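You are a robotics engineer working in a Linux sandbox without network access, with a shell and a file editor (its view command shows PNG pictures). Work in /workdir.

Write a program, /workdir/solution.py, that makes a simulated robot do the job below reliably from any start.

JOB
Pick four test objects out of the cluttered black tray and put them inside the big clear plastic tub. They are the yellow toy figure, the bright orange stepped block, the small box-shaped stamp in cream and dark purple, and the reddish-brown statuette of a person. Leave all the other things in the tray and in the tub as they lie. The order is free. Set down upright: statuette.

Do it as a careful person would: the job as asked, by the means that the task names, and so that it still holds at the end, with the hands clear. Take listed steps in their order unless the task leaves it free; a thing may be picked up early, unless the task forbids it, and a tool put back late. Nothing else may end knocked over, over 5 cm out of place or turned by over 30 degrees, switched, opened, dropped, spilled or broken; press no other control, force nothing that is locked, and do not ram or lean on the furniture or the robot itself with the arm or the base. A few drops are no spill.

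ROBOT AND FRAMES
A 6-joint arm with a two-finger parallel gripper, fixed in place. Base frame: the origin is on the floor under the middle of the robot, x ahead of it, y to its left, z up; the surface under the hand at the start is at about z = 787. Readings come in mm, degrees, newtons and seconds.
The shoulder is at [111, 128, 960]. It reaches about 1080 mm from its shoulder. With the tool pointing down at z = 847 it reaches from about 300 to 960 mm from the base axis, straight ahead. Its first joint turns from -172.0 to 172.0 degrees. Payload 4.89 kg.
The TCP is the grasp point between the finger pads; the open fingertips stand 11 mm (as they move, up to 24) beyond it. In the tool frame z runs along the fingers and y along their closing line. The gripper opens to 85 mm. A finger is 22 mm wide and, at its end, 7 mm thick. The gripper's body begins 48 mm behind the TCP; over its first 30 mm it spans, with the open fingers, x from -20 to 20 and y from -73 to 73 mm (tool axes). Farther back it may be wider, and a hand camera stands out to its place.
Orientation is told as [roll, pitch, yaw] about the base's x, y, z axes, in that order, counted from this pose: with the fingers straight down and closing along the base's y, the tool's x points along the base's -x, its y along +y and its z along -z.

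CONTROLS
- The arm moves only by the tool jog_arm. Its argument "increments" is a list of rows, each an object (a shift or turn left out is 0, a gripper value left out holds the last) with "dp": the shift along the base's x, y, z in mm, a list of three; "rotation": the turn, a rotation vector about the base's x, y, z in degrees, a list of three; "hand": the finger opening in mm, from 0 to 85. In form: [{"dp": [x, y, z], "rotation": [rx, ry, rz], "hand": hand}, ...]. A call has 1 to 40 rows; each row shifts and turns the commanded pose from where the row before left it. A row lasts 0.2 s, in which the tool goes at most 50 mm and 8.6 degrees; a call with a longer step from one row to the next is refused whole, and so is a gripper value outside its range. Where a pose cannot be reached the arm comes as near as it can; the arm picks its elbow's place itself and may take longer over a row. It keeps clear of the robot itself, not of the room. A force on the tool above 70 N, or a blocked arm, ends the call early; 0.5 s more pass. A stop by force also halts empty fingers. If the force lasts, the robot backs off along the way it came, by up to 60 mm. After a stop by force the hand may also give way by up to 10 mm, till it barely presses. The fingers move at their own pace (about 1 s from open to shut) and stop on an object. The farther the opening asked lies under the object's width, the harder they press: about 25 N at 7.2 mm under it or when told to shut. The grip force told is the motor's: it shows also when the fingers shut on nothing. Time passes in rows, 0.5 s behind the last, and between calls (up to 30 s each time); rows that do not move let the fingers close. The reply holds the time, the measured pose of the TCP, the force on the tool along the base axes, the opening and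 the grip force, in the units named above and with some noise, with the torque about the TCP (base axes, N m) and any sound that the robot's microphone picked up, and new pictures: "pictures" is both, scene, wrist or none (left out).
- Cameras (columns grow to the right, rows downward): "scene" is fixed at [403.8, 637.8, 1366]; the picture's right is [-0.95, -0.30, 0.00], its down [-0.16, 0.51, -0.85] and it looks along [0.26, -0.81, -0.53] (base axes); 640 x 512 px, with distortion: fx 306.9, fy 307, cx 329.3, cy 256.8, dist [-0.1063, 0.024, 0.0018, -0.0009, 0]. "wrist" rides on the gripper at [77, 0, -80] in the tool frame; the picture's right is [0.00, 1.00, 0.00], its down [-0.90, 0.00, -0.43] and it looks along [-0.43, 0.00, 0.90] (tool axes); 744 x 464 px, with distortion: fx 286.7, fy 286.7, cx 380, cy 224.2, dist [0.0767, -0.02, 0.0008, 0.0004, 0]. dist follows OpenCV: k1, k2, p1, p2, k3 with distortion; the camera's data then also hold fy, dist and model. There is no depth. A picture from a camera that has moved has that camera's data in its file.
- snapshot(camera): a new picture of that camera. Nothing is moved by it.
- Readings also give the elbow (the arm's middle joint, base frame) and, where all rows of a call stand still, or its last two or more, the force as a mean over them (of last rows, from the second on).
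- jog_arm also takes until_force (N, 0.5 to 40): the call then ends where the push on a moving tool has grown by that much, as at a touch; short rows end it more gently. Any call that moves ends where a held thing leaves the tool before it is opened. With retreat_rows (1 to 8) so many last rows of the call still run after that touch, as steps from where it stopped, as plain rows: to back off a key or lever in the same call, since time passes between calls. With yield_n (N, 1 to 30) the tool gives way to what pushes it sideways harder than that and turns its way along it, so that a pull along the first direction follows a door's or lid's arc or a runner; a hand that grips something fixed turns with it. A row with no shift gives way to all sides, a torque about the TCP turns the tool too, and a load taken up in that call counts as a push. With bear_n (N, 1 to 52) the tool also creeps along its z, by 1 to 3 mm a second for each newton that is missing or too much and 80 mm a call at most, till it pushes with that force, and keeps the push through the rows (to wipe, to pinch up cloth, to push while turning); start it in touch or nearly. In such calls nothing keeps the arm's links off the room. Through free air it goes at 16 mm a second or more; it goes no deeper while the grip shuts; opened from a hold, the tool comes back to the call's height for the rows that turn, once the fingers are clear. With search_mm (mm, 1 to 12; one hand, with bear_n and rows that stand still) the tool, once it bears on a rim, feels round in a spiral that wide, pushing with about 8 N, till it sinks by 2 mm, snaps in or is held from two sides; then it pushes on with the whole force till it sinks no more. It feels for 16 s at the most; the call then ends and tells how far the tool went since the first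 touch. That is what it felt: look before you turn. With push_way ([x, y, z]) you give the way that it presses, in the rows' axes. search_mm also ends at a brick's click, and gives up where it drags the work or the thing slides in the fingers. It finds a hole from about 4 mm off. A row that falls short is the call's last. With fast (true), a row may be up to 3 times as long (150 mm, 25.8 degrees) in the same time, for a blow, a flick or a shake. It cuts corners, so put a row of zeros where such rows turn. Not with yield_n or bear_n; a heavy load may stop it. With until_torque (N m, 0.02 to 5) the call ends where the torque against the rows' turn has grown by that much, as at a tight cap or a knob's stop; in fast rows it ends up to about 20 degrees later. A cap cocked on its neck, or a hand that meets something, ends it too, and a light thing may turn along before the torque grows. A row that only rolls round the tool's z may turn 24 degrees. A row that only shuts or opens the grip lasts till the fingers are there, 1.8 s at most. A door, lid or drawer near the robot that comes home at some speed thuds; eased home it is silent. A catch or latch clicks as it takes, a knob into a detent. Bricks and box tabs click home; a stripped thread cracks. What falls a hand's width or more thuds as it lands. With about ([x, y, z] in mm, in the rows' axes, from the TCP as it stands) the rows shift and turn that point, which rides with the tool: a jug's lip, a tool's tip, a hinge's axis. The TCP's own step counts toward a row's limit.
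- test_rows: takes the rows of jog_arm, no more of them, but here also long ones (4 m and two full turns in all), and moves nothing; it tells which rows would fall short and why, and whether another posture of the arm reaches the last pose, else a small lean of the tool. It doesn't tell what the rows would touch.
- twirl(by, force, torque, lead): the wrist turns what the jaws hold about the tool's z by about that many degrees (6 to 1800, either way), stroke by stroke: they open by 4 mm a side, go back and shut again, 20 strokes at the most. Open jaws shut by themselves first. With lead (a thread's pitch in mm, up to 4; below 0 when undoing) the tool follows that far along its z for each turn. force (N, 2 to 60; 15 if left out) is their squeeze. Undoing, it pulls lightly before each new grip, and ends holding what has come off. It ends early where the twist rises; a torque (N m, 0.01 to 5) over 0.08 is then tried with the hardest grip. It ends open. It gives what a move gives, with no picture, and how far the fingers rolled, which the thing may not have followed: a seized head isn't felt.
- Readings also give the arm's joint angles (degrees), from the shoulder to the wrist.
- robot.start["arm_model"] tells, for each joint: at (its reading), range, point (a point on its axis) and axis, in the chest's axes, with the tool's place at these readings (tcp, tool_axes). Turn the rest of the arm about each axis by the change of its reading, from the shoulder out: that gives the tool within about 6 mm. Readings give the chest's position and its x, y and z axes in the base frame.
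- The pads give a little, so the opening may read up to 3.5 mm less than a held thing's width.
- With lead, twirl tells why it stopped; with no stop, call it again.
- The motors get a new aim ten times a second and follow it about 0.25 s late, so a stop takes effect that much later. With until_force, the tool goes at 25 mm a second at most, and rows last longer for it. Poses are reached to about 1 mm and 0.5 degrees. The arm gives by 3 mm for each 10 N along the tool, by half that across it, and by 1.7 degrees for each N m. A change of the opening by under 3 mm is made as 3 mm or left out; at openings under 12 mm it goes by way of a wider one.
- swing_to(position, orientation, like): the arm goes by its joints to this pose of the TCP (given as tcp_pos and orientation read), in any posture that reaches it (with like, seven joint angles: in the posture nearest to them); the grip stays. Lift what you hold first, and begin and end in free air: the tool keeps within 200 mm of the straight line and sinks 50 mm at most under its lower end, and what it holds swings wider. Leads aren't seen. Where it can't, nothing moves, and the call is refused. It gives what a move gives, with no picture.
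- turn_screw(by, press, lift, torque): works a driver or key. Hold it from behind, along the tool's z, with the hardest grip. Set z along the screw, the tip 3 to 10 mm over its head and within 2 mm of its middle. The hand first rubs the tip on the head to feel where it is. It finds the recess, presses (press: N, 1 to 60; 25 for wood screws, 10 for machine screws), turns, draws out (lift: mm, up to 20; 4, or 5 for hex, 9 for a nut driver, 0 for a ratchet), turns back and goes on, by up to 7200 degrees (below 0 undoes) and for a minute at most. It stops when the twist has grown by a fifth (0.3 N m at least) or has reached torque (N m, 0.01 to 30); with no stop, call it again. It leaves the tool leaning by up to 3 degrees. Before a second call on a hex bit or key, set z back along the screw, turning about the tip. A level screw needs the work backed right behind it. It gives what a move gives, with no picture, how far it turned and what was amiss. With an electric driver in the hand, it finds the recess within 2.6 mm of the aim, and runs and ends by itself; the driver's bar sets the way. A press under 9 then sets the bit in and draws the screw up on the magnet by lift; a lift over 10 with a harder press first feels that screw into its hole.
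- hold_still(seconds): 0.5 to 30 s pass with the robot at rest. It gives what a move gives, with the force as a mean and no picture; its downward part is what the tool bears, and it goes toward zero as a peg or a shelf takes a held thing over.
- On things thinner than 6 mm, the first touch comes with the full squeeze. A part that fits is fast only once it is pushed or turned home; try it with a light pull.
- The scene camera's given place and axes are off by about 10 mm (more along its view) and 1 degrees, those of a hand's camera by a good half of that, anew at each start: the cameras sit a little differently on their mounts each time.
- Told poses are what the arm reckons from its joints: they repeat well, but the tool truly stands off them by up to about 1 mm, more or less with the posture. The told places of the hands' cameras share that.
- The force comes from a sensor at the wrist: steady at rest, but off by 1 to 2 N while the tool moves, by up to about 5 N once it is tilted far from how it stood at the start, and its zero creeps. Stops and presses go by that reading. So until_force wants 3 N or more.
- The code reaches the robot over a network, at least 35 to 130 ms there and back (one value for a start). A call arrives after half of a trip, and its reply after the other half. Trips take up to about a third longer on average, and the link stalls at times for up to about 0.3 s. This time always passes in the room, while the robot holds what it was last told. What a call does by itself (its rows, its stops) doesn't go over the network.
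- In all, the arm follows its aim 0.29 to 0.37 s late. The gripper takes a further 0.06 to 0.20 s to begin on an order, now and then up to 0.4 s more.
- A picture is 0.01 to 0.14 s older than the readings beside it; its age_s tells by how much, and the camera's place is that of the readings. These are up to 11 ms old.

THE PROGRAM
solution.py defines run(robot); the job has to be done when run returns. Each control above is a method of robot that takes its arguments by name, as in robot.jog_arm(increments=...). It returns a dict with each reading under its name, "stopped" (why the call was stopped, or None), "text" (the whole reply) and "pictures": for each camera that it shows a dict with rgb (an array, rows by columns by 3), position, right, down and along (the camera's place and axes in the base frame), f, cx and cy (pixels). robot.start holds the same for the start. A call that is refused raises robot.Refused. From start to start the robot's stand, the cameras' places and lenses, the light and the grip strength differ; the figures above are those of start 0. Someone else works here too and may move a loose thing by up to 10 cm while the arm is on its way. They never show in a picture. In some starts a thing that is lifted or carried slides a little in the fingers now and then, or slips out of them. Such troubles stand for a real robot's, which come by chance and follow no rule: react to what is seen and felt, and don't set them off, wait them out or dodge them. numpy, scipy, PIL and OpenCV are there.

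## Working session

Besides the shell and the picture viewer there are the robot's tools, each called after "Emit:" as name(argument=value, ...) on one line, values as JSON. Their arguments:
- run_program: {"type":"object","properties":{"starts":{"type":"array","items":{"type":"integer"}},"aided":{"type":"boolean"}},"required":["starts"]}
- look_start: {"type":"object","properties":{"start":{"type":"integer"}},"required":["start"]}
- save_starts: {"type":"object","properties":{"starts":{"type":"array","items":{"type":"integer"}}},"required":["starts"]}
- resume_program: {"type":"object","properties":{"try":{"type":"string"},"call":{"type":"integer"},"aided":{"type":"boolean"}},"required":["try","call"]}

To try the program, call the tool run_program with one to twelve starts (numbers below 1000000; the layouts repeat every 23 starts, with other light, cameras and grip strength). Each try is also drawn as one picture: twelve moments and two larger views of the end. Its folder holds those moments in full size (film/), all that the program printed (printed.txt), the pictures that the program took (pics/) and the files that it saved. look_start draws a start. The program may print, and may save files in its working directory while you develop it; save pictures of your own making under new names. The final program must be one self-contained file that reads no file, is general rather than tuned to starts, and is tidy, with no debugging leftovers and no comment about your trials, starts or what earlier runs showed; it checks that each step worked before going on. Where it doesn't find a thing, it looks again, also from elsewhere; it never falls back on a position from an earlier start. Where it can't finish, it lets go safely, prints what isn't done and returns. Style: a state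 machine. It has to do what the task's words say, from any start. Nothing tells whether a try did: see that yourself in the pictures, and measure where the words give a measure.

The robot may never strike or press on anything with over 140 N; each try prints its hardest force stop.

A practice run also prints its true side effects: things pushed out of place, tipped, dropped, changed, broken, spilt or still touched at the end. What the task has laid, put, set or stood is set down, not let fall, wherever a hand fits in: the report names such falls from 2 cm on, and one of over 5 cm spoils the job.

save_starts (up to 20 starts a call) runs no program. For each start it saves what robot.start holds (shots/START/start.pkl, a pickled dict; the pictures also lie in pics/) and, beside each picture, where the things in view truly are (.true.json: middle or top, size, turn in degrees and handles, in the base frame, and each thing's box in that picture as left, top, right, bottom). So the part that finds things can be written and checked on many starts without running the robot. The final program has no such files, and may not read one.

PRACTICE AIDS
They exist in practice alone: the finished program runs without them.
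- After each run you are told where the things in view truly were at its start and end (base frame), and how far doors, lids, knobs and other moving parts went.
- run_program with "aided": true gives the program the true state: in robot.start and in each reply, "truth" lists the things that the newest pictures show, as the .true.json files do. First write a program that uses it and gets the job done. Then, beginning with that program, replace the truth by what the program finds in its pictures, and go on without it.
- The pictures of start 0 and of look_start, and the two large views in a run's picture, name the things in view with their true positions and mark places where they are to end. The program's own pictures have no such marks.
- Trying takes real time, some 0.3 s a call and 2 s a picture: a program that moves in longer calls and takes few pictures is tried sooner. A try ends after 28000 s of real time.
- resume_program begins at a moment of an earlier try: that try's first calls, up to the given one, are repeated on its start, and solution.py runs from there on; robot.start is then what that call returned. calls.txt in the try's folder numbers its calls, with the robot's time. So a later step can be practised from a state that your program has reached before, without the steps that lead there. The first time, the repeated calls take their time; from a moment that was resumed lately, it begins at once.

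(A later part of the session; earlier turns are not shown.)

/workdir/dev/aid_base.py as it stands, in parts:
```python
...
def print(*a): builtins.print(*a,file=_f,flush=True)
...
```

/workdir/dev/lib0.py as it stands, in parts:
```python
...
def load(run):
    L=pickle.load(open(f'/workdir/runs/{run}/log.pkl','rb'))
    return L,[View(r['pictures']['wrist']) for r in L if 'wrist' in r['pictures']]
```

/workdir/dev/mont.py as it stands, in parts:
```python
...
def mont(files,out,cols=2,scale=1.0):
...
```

View /workdir/dev/t.png

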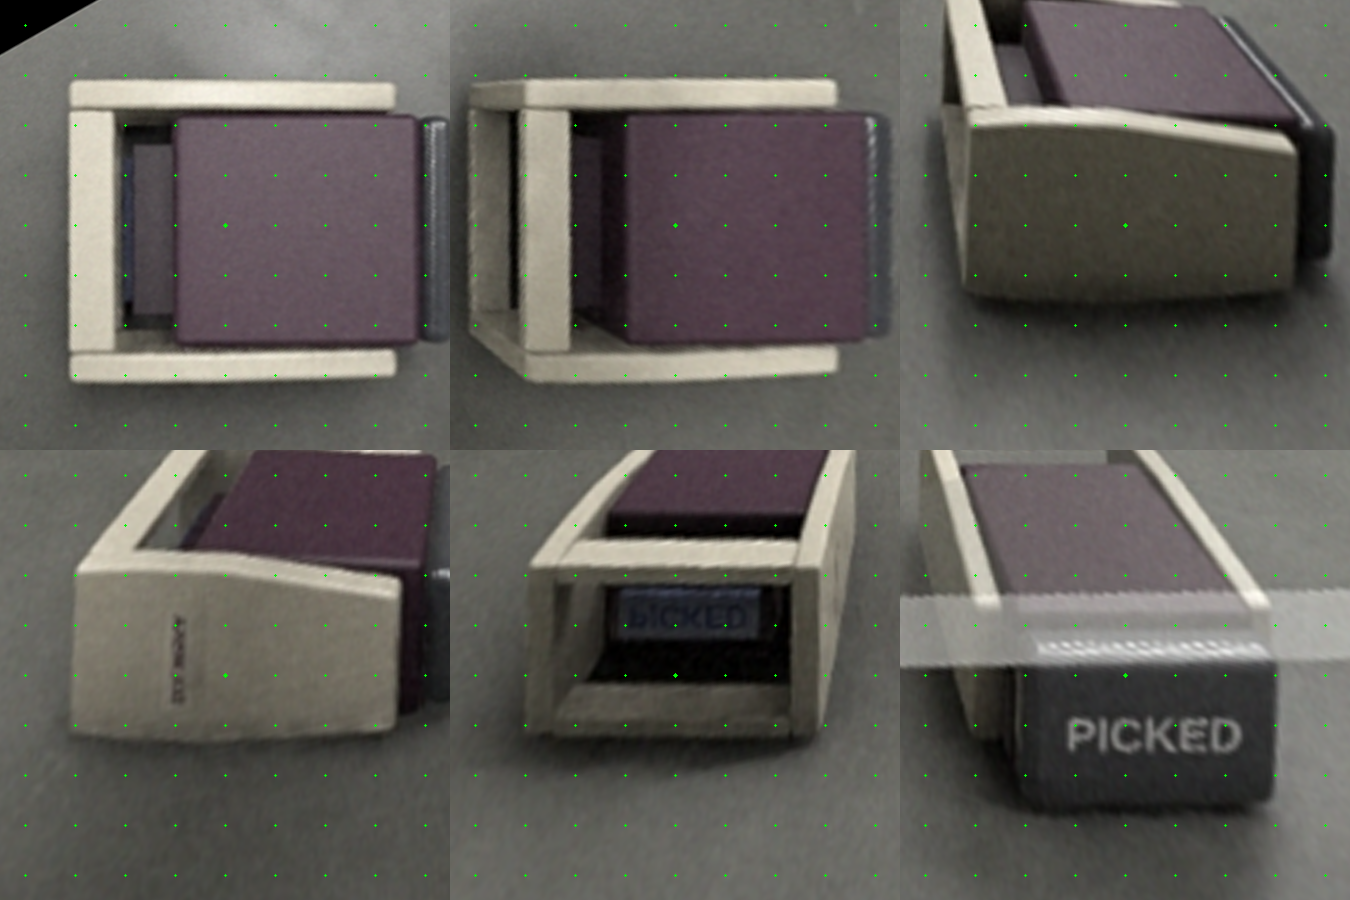

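```bash
cd /workdir; ls; ls dev runs; cat dev/lib0.py; cat dev/aid_base.py
```

```text
dev
pics
runs
shots
solution.py
start0
dev:
V3.pkl
V6.pkl
aid1.py
aid2.py
aid_base.py
c1.py
c2.py
cams.py
fitm.py
hull.py
lib0.py
mont.py
ov.py
ovw0.png
ovw1.png
ovw2.png
sweep0.py
t.png
t.py
t0.png
t1.png
t2.png
t3.py
t4.py

runs:
003_start2
004_start2
005_start0
005_start1
005_start10
005_start11
005_start12
005_start3
005_start4
005_start5
005_start6
005_start7
005_start8
005_start9
006_start2
import pickle,numpy as np,cv2,time
from scipy.spatial.transform import Rotation as Rot
from scipy.optimize import least_squares
np.set_printoptions(precision=3,suppress=True,linewidth=150)
R0=np.diag([-1.,1,-1])
def rot_of(o): return Rot.from_euler('xyz',o,degrees=True).as_matrix()@R0
class View:
    def __init__(s,p):
        s.rgb=p['rgb'];s.p0=np.array(p['position'],float)
        M=np.array([p['right'],p['down'],p['along']],float).T
        u,_,vt=np.linalg.svd(M);s.R0=u@vt
        s.K=np.array([[p['f'],0,p['cx']],[0,p.get('fy',p['f']),p['cy']],[0,0,1.]]);s.dist=np.array(p.get('dist',np.zeros(5)),float)
        s.set(np.zeros(6))
    def set(s,c):
        s.R=s.R0@Rot.from_rotvec(c[:3],degrees=True).as_matrix();s.p=s.p0+s.R0@c[3:6]
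    def norm(s,uv): return cv2.undistortPoints(np.asarray(uv,np.float64).reshape(-1,1,2),s.K,s.dist).reshape(-1,2)
    def ray(s,uv):
        n=s.norm(uv);d=np.c_[n,np.ones(len(n))]@s.R.T;return d/np.linalg.norm(d,axis=1,keepdims=True)
    def proj(s,X):
        c=(np.asarray(X)-s.p)@s.R;z=np.maximum(c[...,2],1e-3);x=c[...,0]/z;y=c[...,1]/z
        k1,k2,p1,p2,k3=s.dist;r=np.minimum(x*x+y*y,3.0);g=1+r*(k1+r*(k2+r*k3))
        return np.stack([(x*g+2*p1*x*y+p2*(r+2*x*x))*s.K[0,0]+s.K[0,2],(y*g+p1*(r+2*y*y)+2*p2*x*y)*s.K[1,1]+s.K[1,2]],-1)
    def onz(s,uv,z):
        d=s.ray(uv);return s.p+d*((z-s.p[2])/d[:,2])[:,None]
def tri(views,uvs):
    A=np.zeros((3,3));b=np.zeros(3)
    for v,uv in zip(views,uvs):
        d=v.ray([uv])[0];P=np.eye(3)-np.outer(d,d);A+=P;b+=P@v.p
    X=np.linalg.solve(A,b);return X,[np.linalg.norm(v.proj(X)-uv) for v,uv in zip(views,uvs)]
def calibrate(V,verbose=True):
    sift=cv2.SIFT_create(2500,contrastThreshold=0.02,enable_precise_upscale=True);F=[]
    for v in V:
        g=cv2.cvtColor(v.rgb,cv2.COLOR_RGB2GRAY)
        k,d=sift.detectAndCompute(g,None);uv=np.array([q.pt for q in k]);d=np.sqrt(d/d.sum(1,keepdims=True))
        keep=np.array([q.size<12 for q in k])
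        n=v.norm(uv[keep]);F.append((np.c_[n,np.ones(len(n))],d[keep]))
    I=[];J=[];A=[];B=[]
    for i in range(len(V)):
        for j in range(i+1,len(V)):
            if np.linalg.norm(V[i].p0-V[j].p0)<20: continue
            S=F[i][1]@F[j][1].T
            b=S.argmax(1);s=np.partition(S,-2,axis=1)[:,-2:]
            d=np.sqrt(np.maximum(2-2*s,0));ok=(d[:,1]<0.75*d[:,0])&(S.argmax(0)[b]==np.arange(len(b)))
            a=F[i][0][ok];bb=F[j][0][b[ok]]
            mv=np.linalg.norm(a-bb,axis=1)>0.02
            I+=[i]*mv.sum();J+=[j]*mv.sum();A.append(a[mv]);B.append(bb[mv])
    I=np.array(I);J=np.array(J);A=np.vstack(A);B=np.vstack(B)
    R0s=np.array([v.R0 for v in V]);P0=np.array([v.p0 for v in V])
    def res(c,sel):
        R=R0s@Rot.from_rotvec(c[:3],degrees=True).as_matrix();P=P0+R0s@c[3:6]
        i,j=I[sel],J[sel]
        a=np.einsum('nij,nj->ni',R[i],A[sel]);b=np.einsum('nij,nj->ni',R[j],B[sel]);t=P[j]-P[i]
        na=np.einsum('nij,ni->nj',R[i],np.cross(b,t));nb=np.einsum('nij,ni->nj',R[j],np.cross(t,a))
        e=np.sum(np.cross(t,a)*b,1)
        return 287*e/np.sqrt(np.sum(na[:,:2]**2+nb[:,:2]**2,1))
    c=np.zeros(6);al=np.ones(len(I),bool)
    for gate,sc in((20,3),(6,1),(2,.5),(1.2,.3)):
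        sel=np.abs(res(c,al))<gate
        r=least_squares(lambda c:np.r_[res(c,sel),c[:3]/1*.3,c[3:]/10*.3],c,loss='cauchy',f_scale=sc);c=r.x
        if verbose:print(sel.sum(),len(sel),c,np.median(np.abs(r.fun)),np.sqrt(np.diag(np.linalg.inv(r.jac.T@r.jac)))*.4)
    for v in V:v.set(c)
    return c
def load(run):
    L=pickle.load(open(f'/workdir/runs/{run}/log.pkl','rb'))
    return L,[View(r['pictures']['wrist']) for r in L if 'wrist' in r['pictures']]
import numpy as np, pickle, builtins
_f=open('out.txt','w')
def print(*a): builtins.print(*a,file=_f,flush=True)
from scipy.spatial.transform import Rotation as Rot
R0=np.diag([-1.,1,-1])
def rot_of(o): return Rot.from_euler('xyz',o,degrees=True).as_matrix()@R0
def Rz(a): return Rot.from_euler('z',a,degrees=True).as_matrix()
def Ry(a): return Rot.from_euler('y',a,degrees=True).as_matrix()
def tip(g): return 24.3-57*(1-np.sqrt(1-((g/2-5.3)/57)**2))
class Arm:
    def __init__(s,robot):
        s.r=robot;s.last=robot.start;s.p=np.array(s.last['tcp_pos']);s.R=rot_of(s.last['orientation']);s.log=[];s.T={};s.note(s.last)
    def note(s,r):
        s.last=r;s.log.append(r)
        for t in r.get('truth',[]):
            o=s.T.get(t['name'])
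            if 'centre' not in t: continue
            if o and 'size' in t and t['name']!=getattr(s,'held',None) and np.linalg.norm(np.subtract(o['centre'],t['centre']))>3: print('  MOVED',r['clock'],t['name'],o['centre'],o['yaw'],o['tilt'],'->',t['centre'],t['yaw'],t['tilt'],'tcp',r['tcp_pos'])
            s.T[t['name']]=t
    def go(s,p,R=None,hand=None,pic='none',step=40,**k):
        p=np.array(p,float);R=s.R if R is None else R
        rv=Rot.from_matrix(R@s.R.T).as_rotvec(degrees=True);d=p-s.p
        n=int(max(1,np.ceil(np.linalg.norm(d)/step),np.ceil(np.linalg.norm(rv)/8)))
        row=dict(dp=list(d/n),rotation=list(rv/n))
        if hand is not None: row['hand']=hand
        rows=[row]*n+([dict(dp=[0,0,0])]*2 if pic!='none' else [])
        r=s.r.jog_arm(increments=rows,pictures=pic,**k);s.note(r)
        s.p,s.R=p,R
        if r['stopped'] or np.linalg.norm(r['tcp_pos']-p)>4:
            print('  stop',r['stopped'],p.round(),r['tcp_pos'],r['contact_force'])
            s.p=np.array(r['tcp_pos']);s.R=rot_of(r['orientation'])
        return r
    def hand(s,h):
        r=s.r.jog_arm(increments=[dict(hand=h),{},{}][:1]+[dict(dp=[0,0,0])]*2);s.note(r);return r
    def show(s,tag,name):
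        r=s.last;t=s.T[name]
        print(tag,r['clock'],r['tcp_pos'],'F',r.get('mean force',r['contact_force']),'gap',r['finger_gap'],r['grip_force'],'| obj rel',(np.array(t['centre'])-r['tcp_pos']).round(),t['centre'],t['yaw'],t['tilt'],r.get('sound',''))

CAMR=np.array([[0,1,0],[-0.9026,0,-0.4304],[-0.4304,0,0.9026]]).T;CAMP=np.array([77,0,-81.])
def lookat(T,az,el,d,up=0):
    al=Rz(az)@np.array([np.cos(np.radians(el)),0,-np.sin(np.radians(el))]);c=np.array(T)-d*al
    R=Rz(az)@Ry(el-up-64.5)@R0
    return c-R@CAMP,R
def yawpath(a,p,az,R):
    # pass through intermediate yaw so the turn never takes the short way across the stop
    if abs(az-a.az)>120: a.go([a.p[0],a.p[1],max(a.p[2],960)],Rz((az+a.az)/2)@R0)
    a.az=az
```

View /workdir/start0/pics/000_wrist.png

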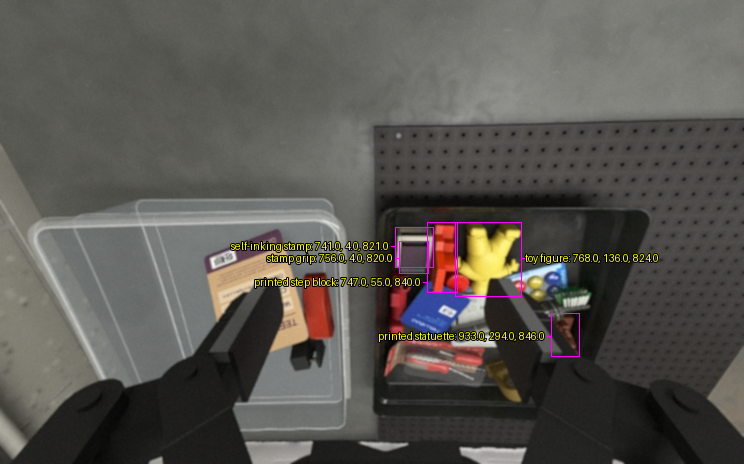

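View /workdir/start0/pics/000_scene.png

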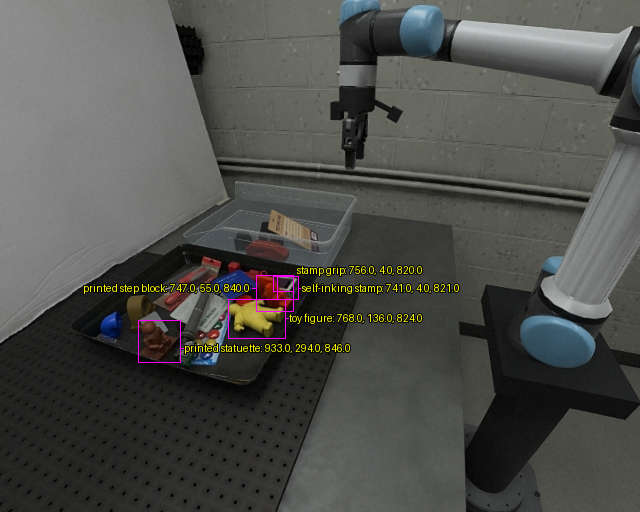

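```bash
cd /workdir/dev; cat fitm.py; echo ------; cat hull.py; echo ------; cat sweep0.py; echo -----; cat mont.py; echo ----; cat aid1.py; echo; python -c "
import pickle
from lib0 import *
V=pickle.load(open('V3.pkl','rb'))
print(len(V))
for i,v in enumerate(V): print(i,v.p,v.R[:,2])
"; ls ../runs/003_start2 ../runs/003_start2/pics | head -50
```

```text
from hull import *
import sys
def sd(kind,a,P):
    x,y,z=P[...,0],P[...,1],P[...,2]
    if kind=='box':
        q=np.abs(P-a[:3])-(a[3:6]-a[6]);return np.linalg.norm(np.maximum(q,0),axis=-1)+np.minimum(q.max(-1),0)-a[6]
    if kind=='egg':
        q=(P-a[:3])/a[3:6];k=np.linalg.norm(q,axis=-1);return k*(k-1)/(np.linalg.norm(q/a[3:6],axis=-1)+1e-9)
    if kind=='limb':
        d=a[3:6]-a[:3];t=np.clip((P-a[:3])@d/(d@d),0,1);return np.linalg.norm(P-a[:3]-t[...,None]*d,axis=-1)-a[6]-t*(a[7]-a[6])
    if kind=='slab':
        v=a[2:].reshape(-1,2);d=np.full(x.shape,1e9);ins=np.zeros(x.shape,bool)
        for p,q in zip(v,np.roll(v,-1,0)):
            e=q-p;t=np.clip(((x-p[0])*e[0]+(z-p[1])*e[1])/(e@e),0,1);d=np.minimum(d,np.hypot(x-p[0]-t*e[0],z-p[1]-t*e[1]))
            ins^=((p[1]>z)!=(q[1]>z))&(x<p[0]+(z-p[1])*e[0]/(e[1] if e[1] else 1))
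        d=np.where(ins,-d,d);w=np.maximum(a[0]-y,y-a[1]);return np.hypot(np.maximum(d,0),np.maximum(w,0))+np.minimum(np.maximum(d,w),0)
M={'printed statuette':(True,[('box',[0,0,-36.5,28.5,34.5,7,.5]),('limb',[6,0,-26,6,0,-1,15.5,14]),('egg',[6,0,4,13,19,9]),('egg',[6,0,29,14.5,14.5,14.5]),('limb',[7,20.5,6,2,21.5,-12,5.8,5.5]),('limb',[2,21.5,-12,-13,14,-17,5.5,4.5]),('limb',[0,9,-23,-19,11,-24,7,6]),('box',[-23,11,-19,3.5,6,10,2])]),
'printed step block':(False,[('slab',[-16.5,-3.3,-49,-37.5,49,-37.5,49,37.5,3,37.5,-12,5,-25,3,-30,-19,-49,-22]),('slab',[-3.3,16.5,-49,-37.5,11,-37.5,11,28,-1,28,-6,14,-6,-6,-23,-6,-23,-22,-49,-22])]),
'toy figure':(True,[('egg',[0,0,0,36,32,21]),('egg',[24,0,0,15,28,14]),('egg',[57,0,0,14.5,14.5,14.5]),('limb',[30,0,0,50,0,0,11,10]),('limb',[-15,16,0,-46,24,0,17,14]),('box',[-64,28,-3,7,12,16,4]),('limb',[28,20,0,14,42,0,11,9]),('egg',[9,53,0,9,7,5])])}
def msd(sym,parts,P):
    if sym: P=P.copy();P[...,1]=np.abs(P[...,1])
    return np.min([sd(k,np.array(a,float),P) for k,a in parts],0)
def rays(n,views):
    O=[];D=[]
    for v in views:
        m=cv2.morphologyEx(mask(v,n).astype(np.uint8),cv2.MORPH_CLOSE,np.ones((3,3)))
        c=v.proj(np.array(T[n]['centre'],float));k,lab=cv2.connectedComponents(m);l=lab[int(c[1]),int(c[0])]
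        if l==0: continue
        cs=max(cv2.findContours((lab==l).astype(np.uint8),cv2.RETR_EXTERNAL,cv2.CHAIN_APPROX_NONE)[0],key=len)[::3,0]
        cs=cs[(cs[:,1]>2)&(cs[:,1]<461)]
        D.append(v.ray(cs));O.append(np.tile(v.p,(len(cs),1)))
    return np.vstack(O),np.vstack(D)
if __name__=='__main__':
  for n,(sym,parts) in M.items():
    vs=[];
    for v in V:
        if v.tag==n and (not vs or np.linalg.norm(v.p-vs[-1].p)>20): vs.append(v)
    O,D=rays(n,vs);R,c=frame(n);O=(O-c)@R;D=D@R
    x0=np.r_[np.zeros(6),np.concatenate([a for k,a in parts])]
    def un(x):
        i=6;o=[]
        for k,a in parts:o.append((k,x[i:i+len(a)]));i+=len(a)
        return o
    w=np.r_[np.full(6,.01),np.full(len(x0)-6,.35)]
    if n=='printed statuette': w[[6,7,8,9,10,11]]=[30,30,1,10,10,1]
    if n=='printed step block': w[[6,8,9,10,11,12,13,25,26,27,29]]=30
    if n=='toy figure': w[[8,7]]=30
    i=6
    for k,a in parts:
        if sym and k!='slab':
            if a[1]==0: w[i+1]=30
            if k=='limb' and a[4]==0:w[i+4]=30
        i+=len(a)
    t0=-(O*D).sum(1);x=x0.copy()
    def tf(x,P): return (P-x[3:6])@Rot.from_rotvec(x[:3],degrees=True).as_matrix()
    for it in range(10):
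        ts=t0[:,None]+np.arange(-70,70,1.);P=O[:,None]+D[:,None]*ts[...,None]
        P=P[np.arange(len(P)),msd(sym,un(x),tf(x,P)).argmin(1)]
        r=least_squares(lambda x:np.r_[msd(sym,un(x),tf(x,P))-.1,(x-x0)*w],x,loss='soft_l1',f_scale=.7,max_nfev=4);x=r.x
    print(n,'pose',x[:6],'rms',np.sqrt(np.mean(r.fun[:len(P)]**2)),np.percentile(np.abs(r.fun[:len(P)]),[50,90]))
    for k,a in un(x):print('  ',k,[float(q) for q in np.round(a*2)/2])
------
from lib0 import *
from mont import mont
V,T=pickle.load(open('V6.pkl','rb'))
def mask(v,n):
    f=cv2.GaussianBlur(v.rgb.astype(np.float32),(0,0),.6);r,g,b=f[...,0],f[...,1],f[...,2]
    if n=='toy figure': return (g-b>0.45*g)&(g>0.7*r)&(g>40)
    if n=='printed step block': return (r-g>0.42*r)&(r-g>30)
    if n=='printed statuette': return (r-g>0.2*r)&(r-g>9)
def frame(n):
    t=T[n];R=Rot.from_euler('z',t['yaw']+90 if n!='self-inking stamp' else t['yaw']-90,degrees=True).as_matrix()
    if n=='printed step block': R=R@Rot.from_euler('y',-7.7,degrees=True).as_matrix()
    return R,np.array(t['centre'])
if __name__=='__main__':
  out=[]
  for n in ('printed statuette','printed step block','toy figure'):
    R,c=frame(n);h=76 if n=='toy figure' else 54
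    a=np.arange(-h,h+.1,1.);G=np.stack(np.meshgrid(a,a,a,indexing='ij'),-1).astype(np.float32);X=G@R.T+c
    cnt=np.zeros(G.shape[:3],int)
    for v in V:
        if v.tag!=n: continue
        m=mask(v,n).astype(np.uint8);m=cv2.morphologyEx(m,cv2.MORPH_CLOSE,np.ones((3,3)))
        uv=np.round(v.proj(X)).astype(int);ok=(uv[...,0]>=0)&(uv[...,0]<744)&(uv[...,1]>=0)&(uv[...,1]<464)
        cnt+=ok&(m[uv[...,1].clip(0,463),uv[...,0].clip(0,743)]==0)
    occ=(cnt==0)&(X[...,2]>787)
    for ax,(fl) in ((2,0),(1,1),(0,1)):
        o=np.moveaxis(occ,ax,0)[::-1];d=np.where(o.any(0),o.argmax(0),-1).T[::-1]
        im=cv2.applyColorMap((d*255/len(a)*2%256).astype(np.uint8),cv2.COLORMAP_TURBO);im[d<0]=0
        s=600/len(a);im=cv2.resize(im,(600,600),interpolation=0)
        for k in range(-70,71,10):
            p=int((k+h+.5)*s)
            if 0<p<600:
                cv2.putText(im,str(k),(p-10,595),0,.4,(255,255,255),1);cv2.putText(im,str(-k),(0,p+4),0,.4,(255,255,255),1)
                for j in range(-70,71,10): cv2.circle(im,(p,int((j+h+.5)*s)),1,(255,255,255),-1)
        out.append(im)
  mont(out,'t.png',3)
------
from lib0 import *
from mont import mont
V=pickle.load(open('V3.pkl','rb'))
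st=np.array([cv2.GaussianBlur(v.rgb,(5,5),0).astype(np.float32) for v in V])
m=(np.percentile(st.max(3),90,axis=0)<75)|(st.mean(3).std(0)<9)
m=cv2.dilate(cv2.morphologyEx(m.astype(np.uint8),cv2.MORPH_OPEN,np.ones((5,5))),np.ones((9,9)))>0
m[:270]=0
def ortho(v,X):
    uv=v.proj(X).astype(np.float32)
    im=cv2.remap(v.rgb,uv[...,0],uv[...,1],cv2.INTER_CUBIC)
    ok=cv2.remap((~m).astype(np.uint8),uv[...,0],uv[...,1],cv2.INTER_NEAREST)>0
    return im,ok
def grid(x0,x1,y0,y1,r,z):
    x,y=np.meshgrid(np.arange(x0,x1,r),np.arange(y0,y1,r),indexing='ij');return np.stack([x,y,np.full_like(x,z)],-1)
def ticks(im,x0,y0,r,step):
    im=im.copy()
    for x in range(int(np.ceil(x0/step)*step),int(x0+im.shape[0]*r),step):
        i=int((x-x0)/r);cv2.putText(im,str(x),(0,i+4),0,.35,(0,255,255),1)
        for y in range(int(np.ceil(y0/step)*step),int(y0+im.shape[1]*r),step):
            j=int((y-y0)/r);cv2.circle(im,(j,i),1,(0,255,0),-1);cv2.putText(im,str(y),(j-10,10),0,.35,(0,255,255),1)
    return im
if __name__=='__main__':
    out=[]
    for k,z in((14,790),(15,790),(16,790),(16,920)):
        im,ok=ortho(V[k],grid(550,1230,-600,-60,.8,float(z)));out.append(ticks(im[...,::-1],550,-600,.8,50))
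    mont(out,'t.png',2)
    out=[]
    for k,z in((11,803),(12,803),(11,838),(12,838),(11,878),(12,878)):
        im,ok=ortho(V[k],grid(620,800,-50,130,.3,float(z)));out.append(ticks(im[...,::-1],620,-50,.3,20))
    mont(out,'t2.png',2)
-----
import sys,cv2,numpy as np
def mont(files,out,cols=2,scale=1.0):
    ims=[]
    for f in files:
        im=cv2.imread(f) if isinstance(f,str) else f.copy()
        if isinstance(f,str): cv2.putText(im,f.split('/')[-1][:-4],(5,15),0,.5,(0,255,255),1)
        ims.append(im)
    h=max(i.shape[0] for i in ims);w=max(i.shape[1] for i in ims)
    ims=[cv2.copyMakeBorder(i,0,h-i.shape[0],0,w-i.shape[1],0) for i in ims]
    while len(ims)%cols: ims.append(np.zeros_like(ims[0]))
    m=np.vstack([np.hstack(ims[i:i+cols]) for i in range(0,len(ims),cols)])
    if scale!=1: m=cv2.resize(m,None,fx=scale,fy=scale,interpolation=cv2.INTER_CUBIC if scale>1 else cv2.INTER_AREA)
    cv2.imwrite(out,m)
if __name__=='__main__':
    mont(sys.argv[4:],sys.argv[1],int(sys.argv[2]),float(sys.argv[3]))
----
def run(robot):
    a=Arm(robot)
    a.go([760,-300,1050],R0,85,'wrist')
    tub=np.array(a.T['storage tub']['centre'])-[880,-326,854]
    a.go([740,100,1050],R0,85,'wrist')
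    jobs=[('printed statuette',(0,8,0),-90,48,838,-25,(880,-440),-25),
          ('printed step block',(0,6,0),-94,33,844,0,(745,-440),-90),
          ('toy figure',(0,-3,0),-93,64,812,0,(666,-405),-90),
          ('self-inking stamp',(0,0,0),89,60,822,0,(805,-430),-15)]
    for name,off,y0,w,ztip,pitch,dst,dyaw in jobs:
        for attempt in range(3):
            for k in range(3):
                t=a.T[name];c=np.array(t['centre']);dy=(t['yaw']-y0+180)%360-180
                base={'printed statuette':0,'printed step block':-4,'toy figure':-3,'self-inking stamp':-1}[name]
                R=Rz(dy+base)@Ry(pitch)@R0
                g=c+Rz(dy+base)@[off[1],0,0];g[2]=ztip;g=g-R[:,2]*tip(w)
                if k==0:a.go([g[0]-20,g[1],980],R,w+18)
                elif k==1:a.go(g-R[:,2]*70,R,pic='wrist')
            if t['tilt'] not in (0,92,91,90): print('tilted',t);break
            a.go(g,R,step=15,until_force=10);a.show('at',name)
            a.held=name
            a.hand(0);a.show('grip',name)
            a.go(g+[0,0,30],step=10);a.show('lift',name)
            a.go([g[0]-20,g[1],990],step=25);a.show('lift',name)
            if a.last['finger_gap']<5:
                a.held=None;a.hand(85);continue
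            d=np.array([dst[0],dst[1],0])+tub;R2=Rz(dyaw)@Ry(pitch)@R0
            mid=np.array([760,-150,990.])
            a.go(mid,R,step=25);a.show('carry',name)
            a.go([d[0]-10,d[1]+20,990],R2,step=25);a.show('carry',name)
            if a.last['finger_gap']<5:
                a.held=None;a.hand(85);break
            a.go([d[0],d[1],g[2]+5],step=20);a.show('low',name)
            a.go([d[0],d[1],g[2]-25],step=4,until_force=4);a.show('touch',name)
            a.hand(min(85,a.last['finger_gap']+16));a.show('open',name)
            a.held=None
            a.go([a.p[0]-10,a.p[1]+10,990],step=25);a.show('up',name)
            a.go(mid,R0)
            break
    a.go([760,-300,1050],R0,85,'wrist')

18
0 [ 390.184 -235.623 1296.978] [ 0.429  0.008 -0.903]
1 [ 573.586   -3.02  1178.775] [ 0.43   0.009 -0.903]
2 [ 674.285   -1.92  1127.975] [ 0.429  0.009 -0.903]
3 [ 674.395   96.884 1129.472] [ 0.425  0.013 -0.905]
4 [ 674.366  196.885 1128.271] [ 0.425  0.01  -0.905]
5 [ 723.79   277.776 1077.179] [ 0.433  0.007 -0.901]
6 [ 723.592  237.276 1058.579] [ 0.433  0.007 -0.901]
7 [ 749.133  183.561 1058.577] [ 0.291  0.309 -0.905]
8 [ 804.518  162.964 1058.474] [-0.009  0.423 -0.906]
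9 [ 754.12    73.2   1057.375] [-0.009  0.434 -0.901]
10 [ 644.276   96.497 1018.759] [ 0.426  0.014 -0.905]
11 [ 643.597   17.475 1018.481] [ 0.431  0.008 -0.902]
12 [ 674.712   17.875 1040.476] [ 0.09   0.008 -0.996]
13 [ 644.297   16.684 1127.472] [ 0.43   0.011 -0.903]
14 [ 673.795 -252.318 1128.073] [ 0.43   0.011 -0.903]
15 [ 673.365 -352.221 1128.677] [ 0.429  0.005 -0.903]
16 [ 703.323 -352.024 1148.971] [ 0.094  0.008 -0.996]
17 [ 711.491 -286.277 1129.754] [ 0.226 -0.357 -0.906]
../runs/003_start2:
calls.txt
film
film.png
log.pkl
pics
printed.txt
solution.py

../runs/003_start2/pics:
000_scene.json
000_scene.png
000_wrist.json
000_wrist.png
002_scene.json
002_scene.png
002_wrist.json
002_wrist.png
004_wrist.json
004_wrist.png
006_wrist.json
006_wrist.png
008_wrist.json
008_wrist.png
011_scene.json
011_scene.png
011_wrist.json
011_wrist.png
013_wrist.json
013_wrist.png
015_wrist.json
015_wrist.png
017_scene.json
017_scene.png
017_wrist.json
017_wrist.png
019_wrist.json
019_wrist.png
021_wrist.json
021_wrist.png
024_wrist.json
024_wrist.png
026_wrist.json
026_wrist.png
028_wrist.json
028_wrist.png
031_scene.json
031_scene.png
031_wrist.json
031_wrist.png
```

```bash
cd /workdir/dev; python -c "
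import pickle
from lib0 import *
from mont import mont
V=pickle.load(open('V3.pkl','rb'))
mont([V[k].rgb[...,::-1] for k in (3,6,11,12,14,16)],'t.png',2)
"
```

```text
(no output)
```

View /workdir/dev/t.png

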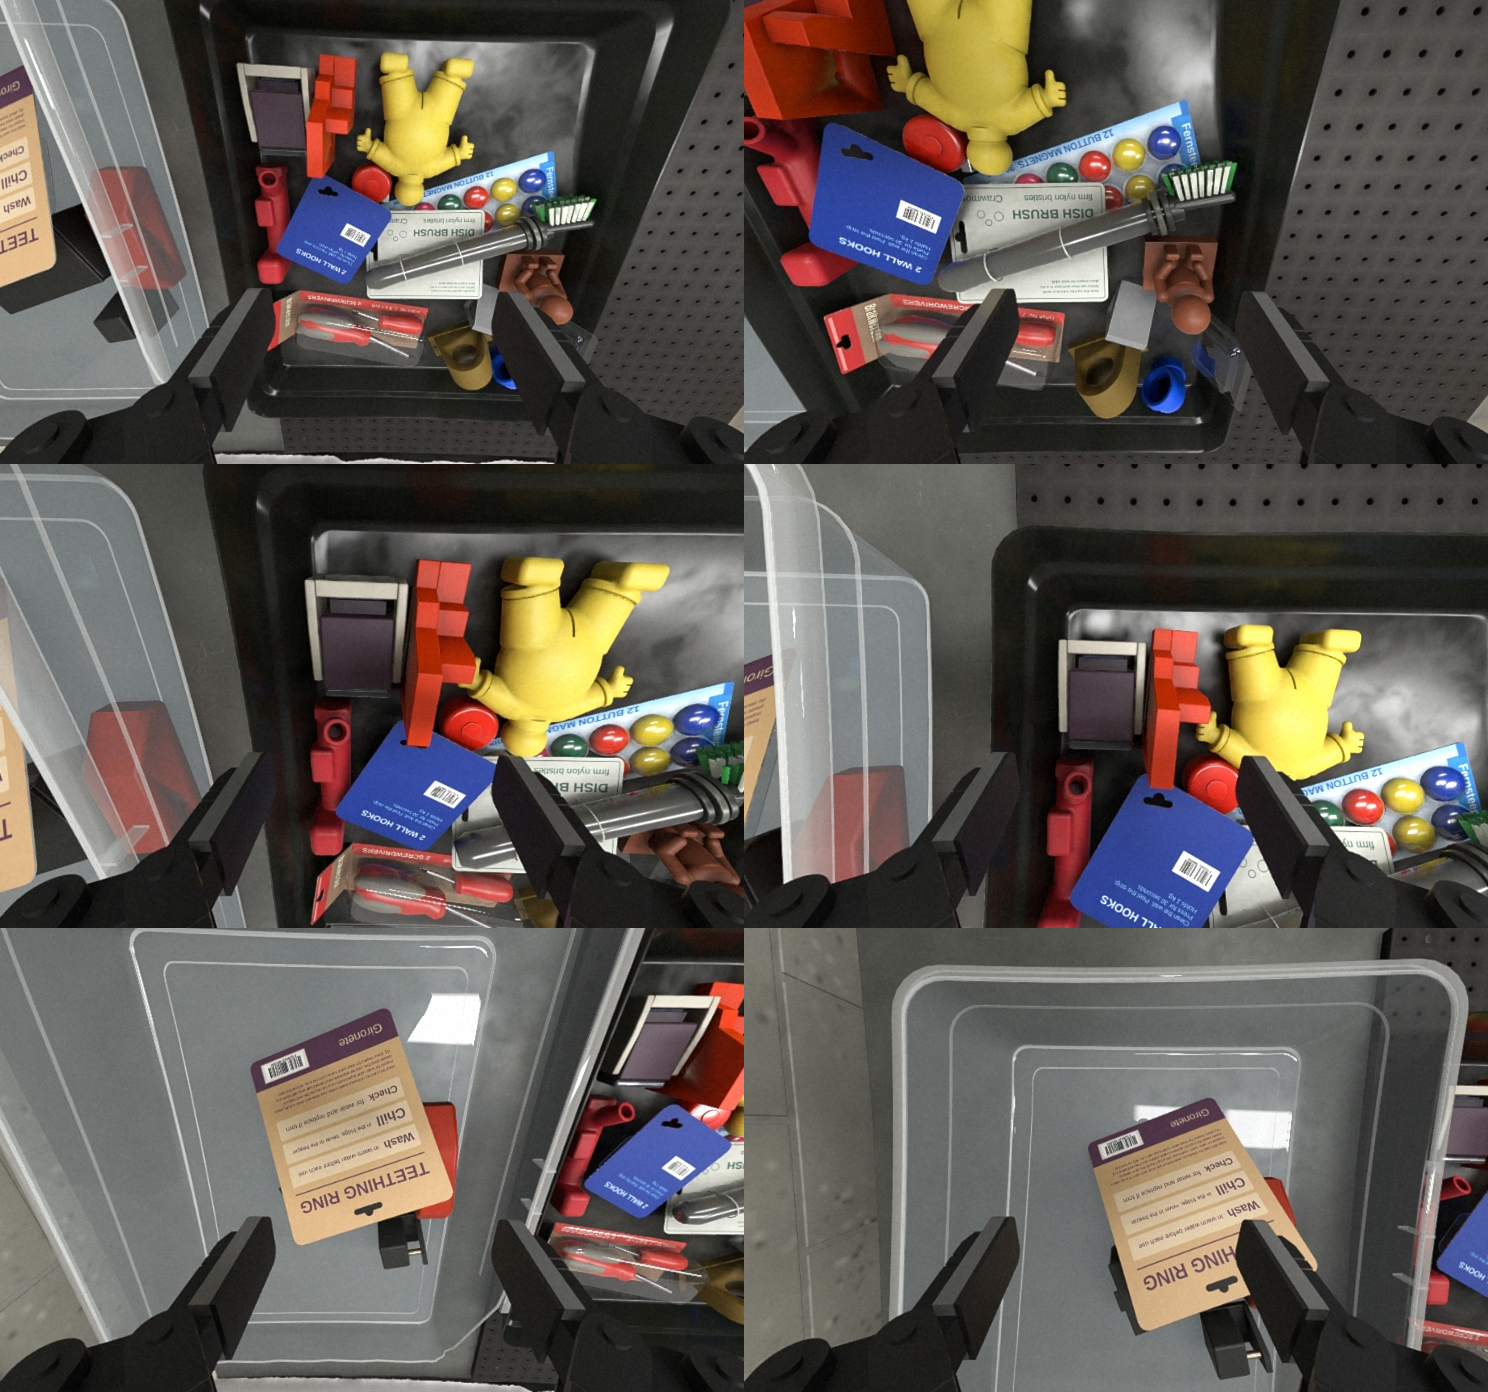

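```bash
cd /workdir/dev; python -c "
import pickle,numpy as np
for n in (2,0):
  s=pickle.load(open(f'../shots/{n}/start.pkl','rb'))
  print({k:v for k,v in s.items() if k not in('pictures','text','truth')})
print(s['pictures']['wrist'].keys())
"; cat ../shots/2/pics/000_wrist.json; df -h /workdir | tail -1; grep -h -B1 -A1 "gap 0\.\|left the tool" ../runs/005_*/out.txt | grep -A1 "left the tool" | cut -c1-220 | head -40
```

```text
{'stopped': None, 'clock': 0.0, 'tcp_pos': [466.2, -233.2, 1218.8], 'orientation': [-0.1, -0.1, -0.1], 'contact_force': [0.0, 0.0, 0.0], 'moment': [0.0, 0.0, 0.0], 'finger_gap': 85.2, 'grip_force': 0.1, 'joint angles': [-46.5, -4.8, 0.0, 83.5, 78.7, 90.0, -46.4], 'elbow': [40.1, 30.9, 1383.1], 'chest position': [-0.1, -0.2, 960.0], 'chest axes': [[1.0, 0.0, 0.0], [0.0, 1.0, 0.0], [0.0, 0.0, 1.0]], 'arm_model': {'at': [-46.47, -4.84, 0.0, 83.48, 78.72, 89.99, -46.41], 'range': [[-170.0, 170.0], [-95.0, 112.0], [0.0, 0.0], [2.0, 164.0], [-66.0, 273.0], [-170.0, 170.0], [-175.0, 175.0]], 'point': [[60.0, 0.0, 0.0], [160.1, 95.0, 0.0], [160.1, 95.0, 0.0], [40.4, 30.8, 423.5], [305.0, -247.8, 500.7], [397.1, -160.3, 500.7], [466.1, -232.9, 400.9]], 'axis': [[0.0, 0.0, 1.0], [0.725, 0.6887, 0.0], [0.0, 0.0, 0.0], [0.725, 0.6887, 0.0], [-0.725, -0.6887, 0.0], [-0.6887, 0.725, -0.0015], [0.0011, -0.001, -1.0]], 'slides': [False, False, False, False, False, False, False], 'tcp': [466.3, -233.1, 258.8], 'tool_axes': [[-1.0, 0.0011, -0.0011], [0.0011, 1.0, -0.001], [0.0011, -0.001, -1.0]]}}
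{'stopped': None, 'clock': 0.0, 'tcp_pos': [558.4, -52.7, 1185.7], 'orientation': [0.1, 0.0, -0.2], 'contact_force': [0.0, 0.0, 0.0], 'moment': [0.0, 0.0, 0.0], 'finger_gap': 85.3, 'grip_force': 0.0, 'joint angles': [-21.6, -0.9, 0.0, 84.7, 83.7, 89.9, -21.3], 'elbow': [55.9, 9.0, 1385.1], 'chest position': [-0.0, -0.0, 959.9], 'chest axes': [[1.0, 0.0, 0.0], [0.0, 1.0, 0.0], [0.0, 0.0, 1.0]], 'arm_model': {'at': [-21.58, -0.94, 0.0, 84.66, 83.74, 89.94, -21.34], 'range': [[-170.0, 170.0], [-95.0, 112.0], [0.0, 0.0], [2.0, 164.0], [-66.0, 273.0], [-170.0, 170.0], [-175.0, 175.0]], 'point': [[60.0, 0.0, 0.0], [110.8, 128.3, 0.0], [110.8, 128.3, 0.0], [56.1, 9.1, 424.9], [418.4, -134.3, 467.8], [465.1, -16.2, 467.8], [558.2, -52.9, 367.8]], 'axis': [[0.0, 0.0, 1.0], [0.3678, 0.9299, 0.0], [0.0, 0.0, 0.0], [0.3678, 0.9299, 0.0], [-0.3678, -0.9299, 0.0], [-0.9299, 0.3678, -0.0002], [0.0006, 0.0009, -1.0]], 'slides': [False, False, False, False, False, False, False], 'tcp': [558.3, -52.7, 225.8], 'tool_axes': [[-1.0, 0.0042, -0.0006], [0.0042, 1.0, 0.0009], [0.0006, 0.0009, -1.0]]}}
dict_keys(['position', 'right', 'down', 'along', 'f', 'cx', 'cy', 'fy', 'dist', 'model', 'age_s', 'rgb'])
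{"position": [390.2, -232.6, 1300.1], "right": [0.0022, 1.0, -0.0017], "down": [0.9019, -0.0013, 0.4319], "along": [0.4319, -0.0023, -0.9019], "f": 286.7, "cx": 380.0, "cy": 224.2, "fy": 286.7, "dist": [0.0767, -0.02, 0.0008, 0.0004, 0], "model": "radial", "age_s": 0.037}/dev/vda        252G  1.9G   80G   3% /grep: ../runs/005_*/out.txt: No such file or directory
```

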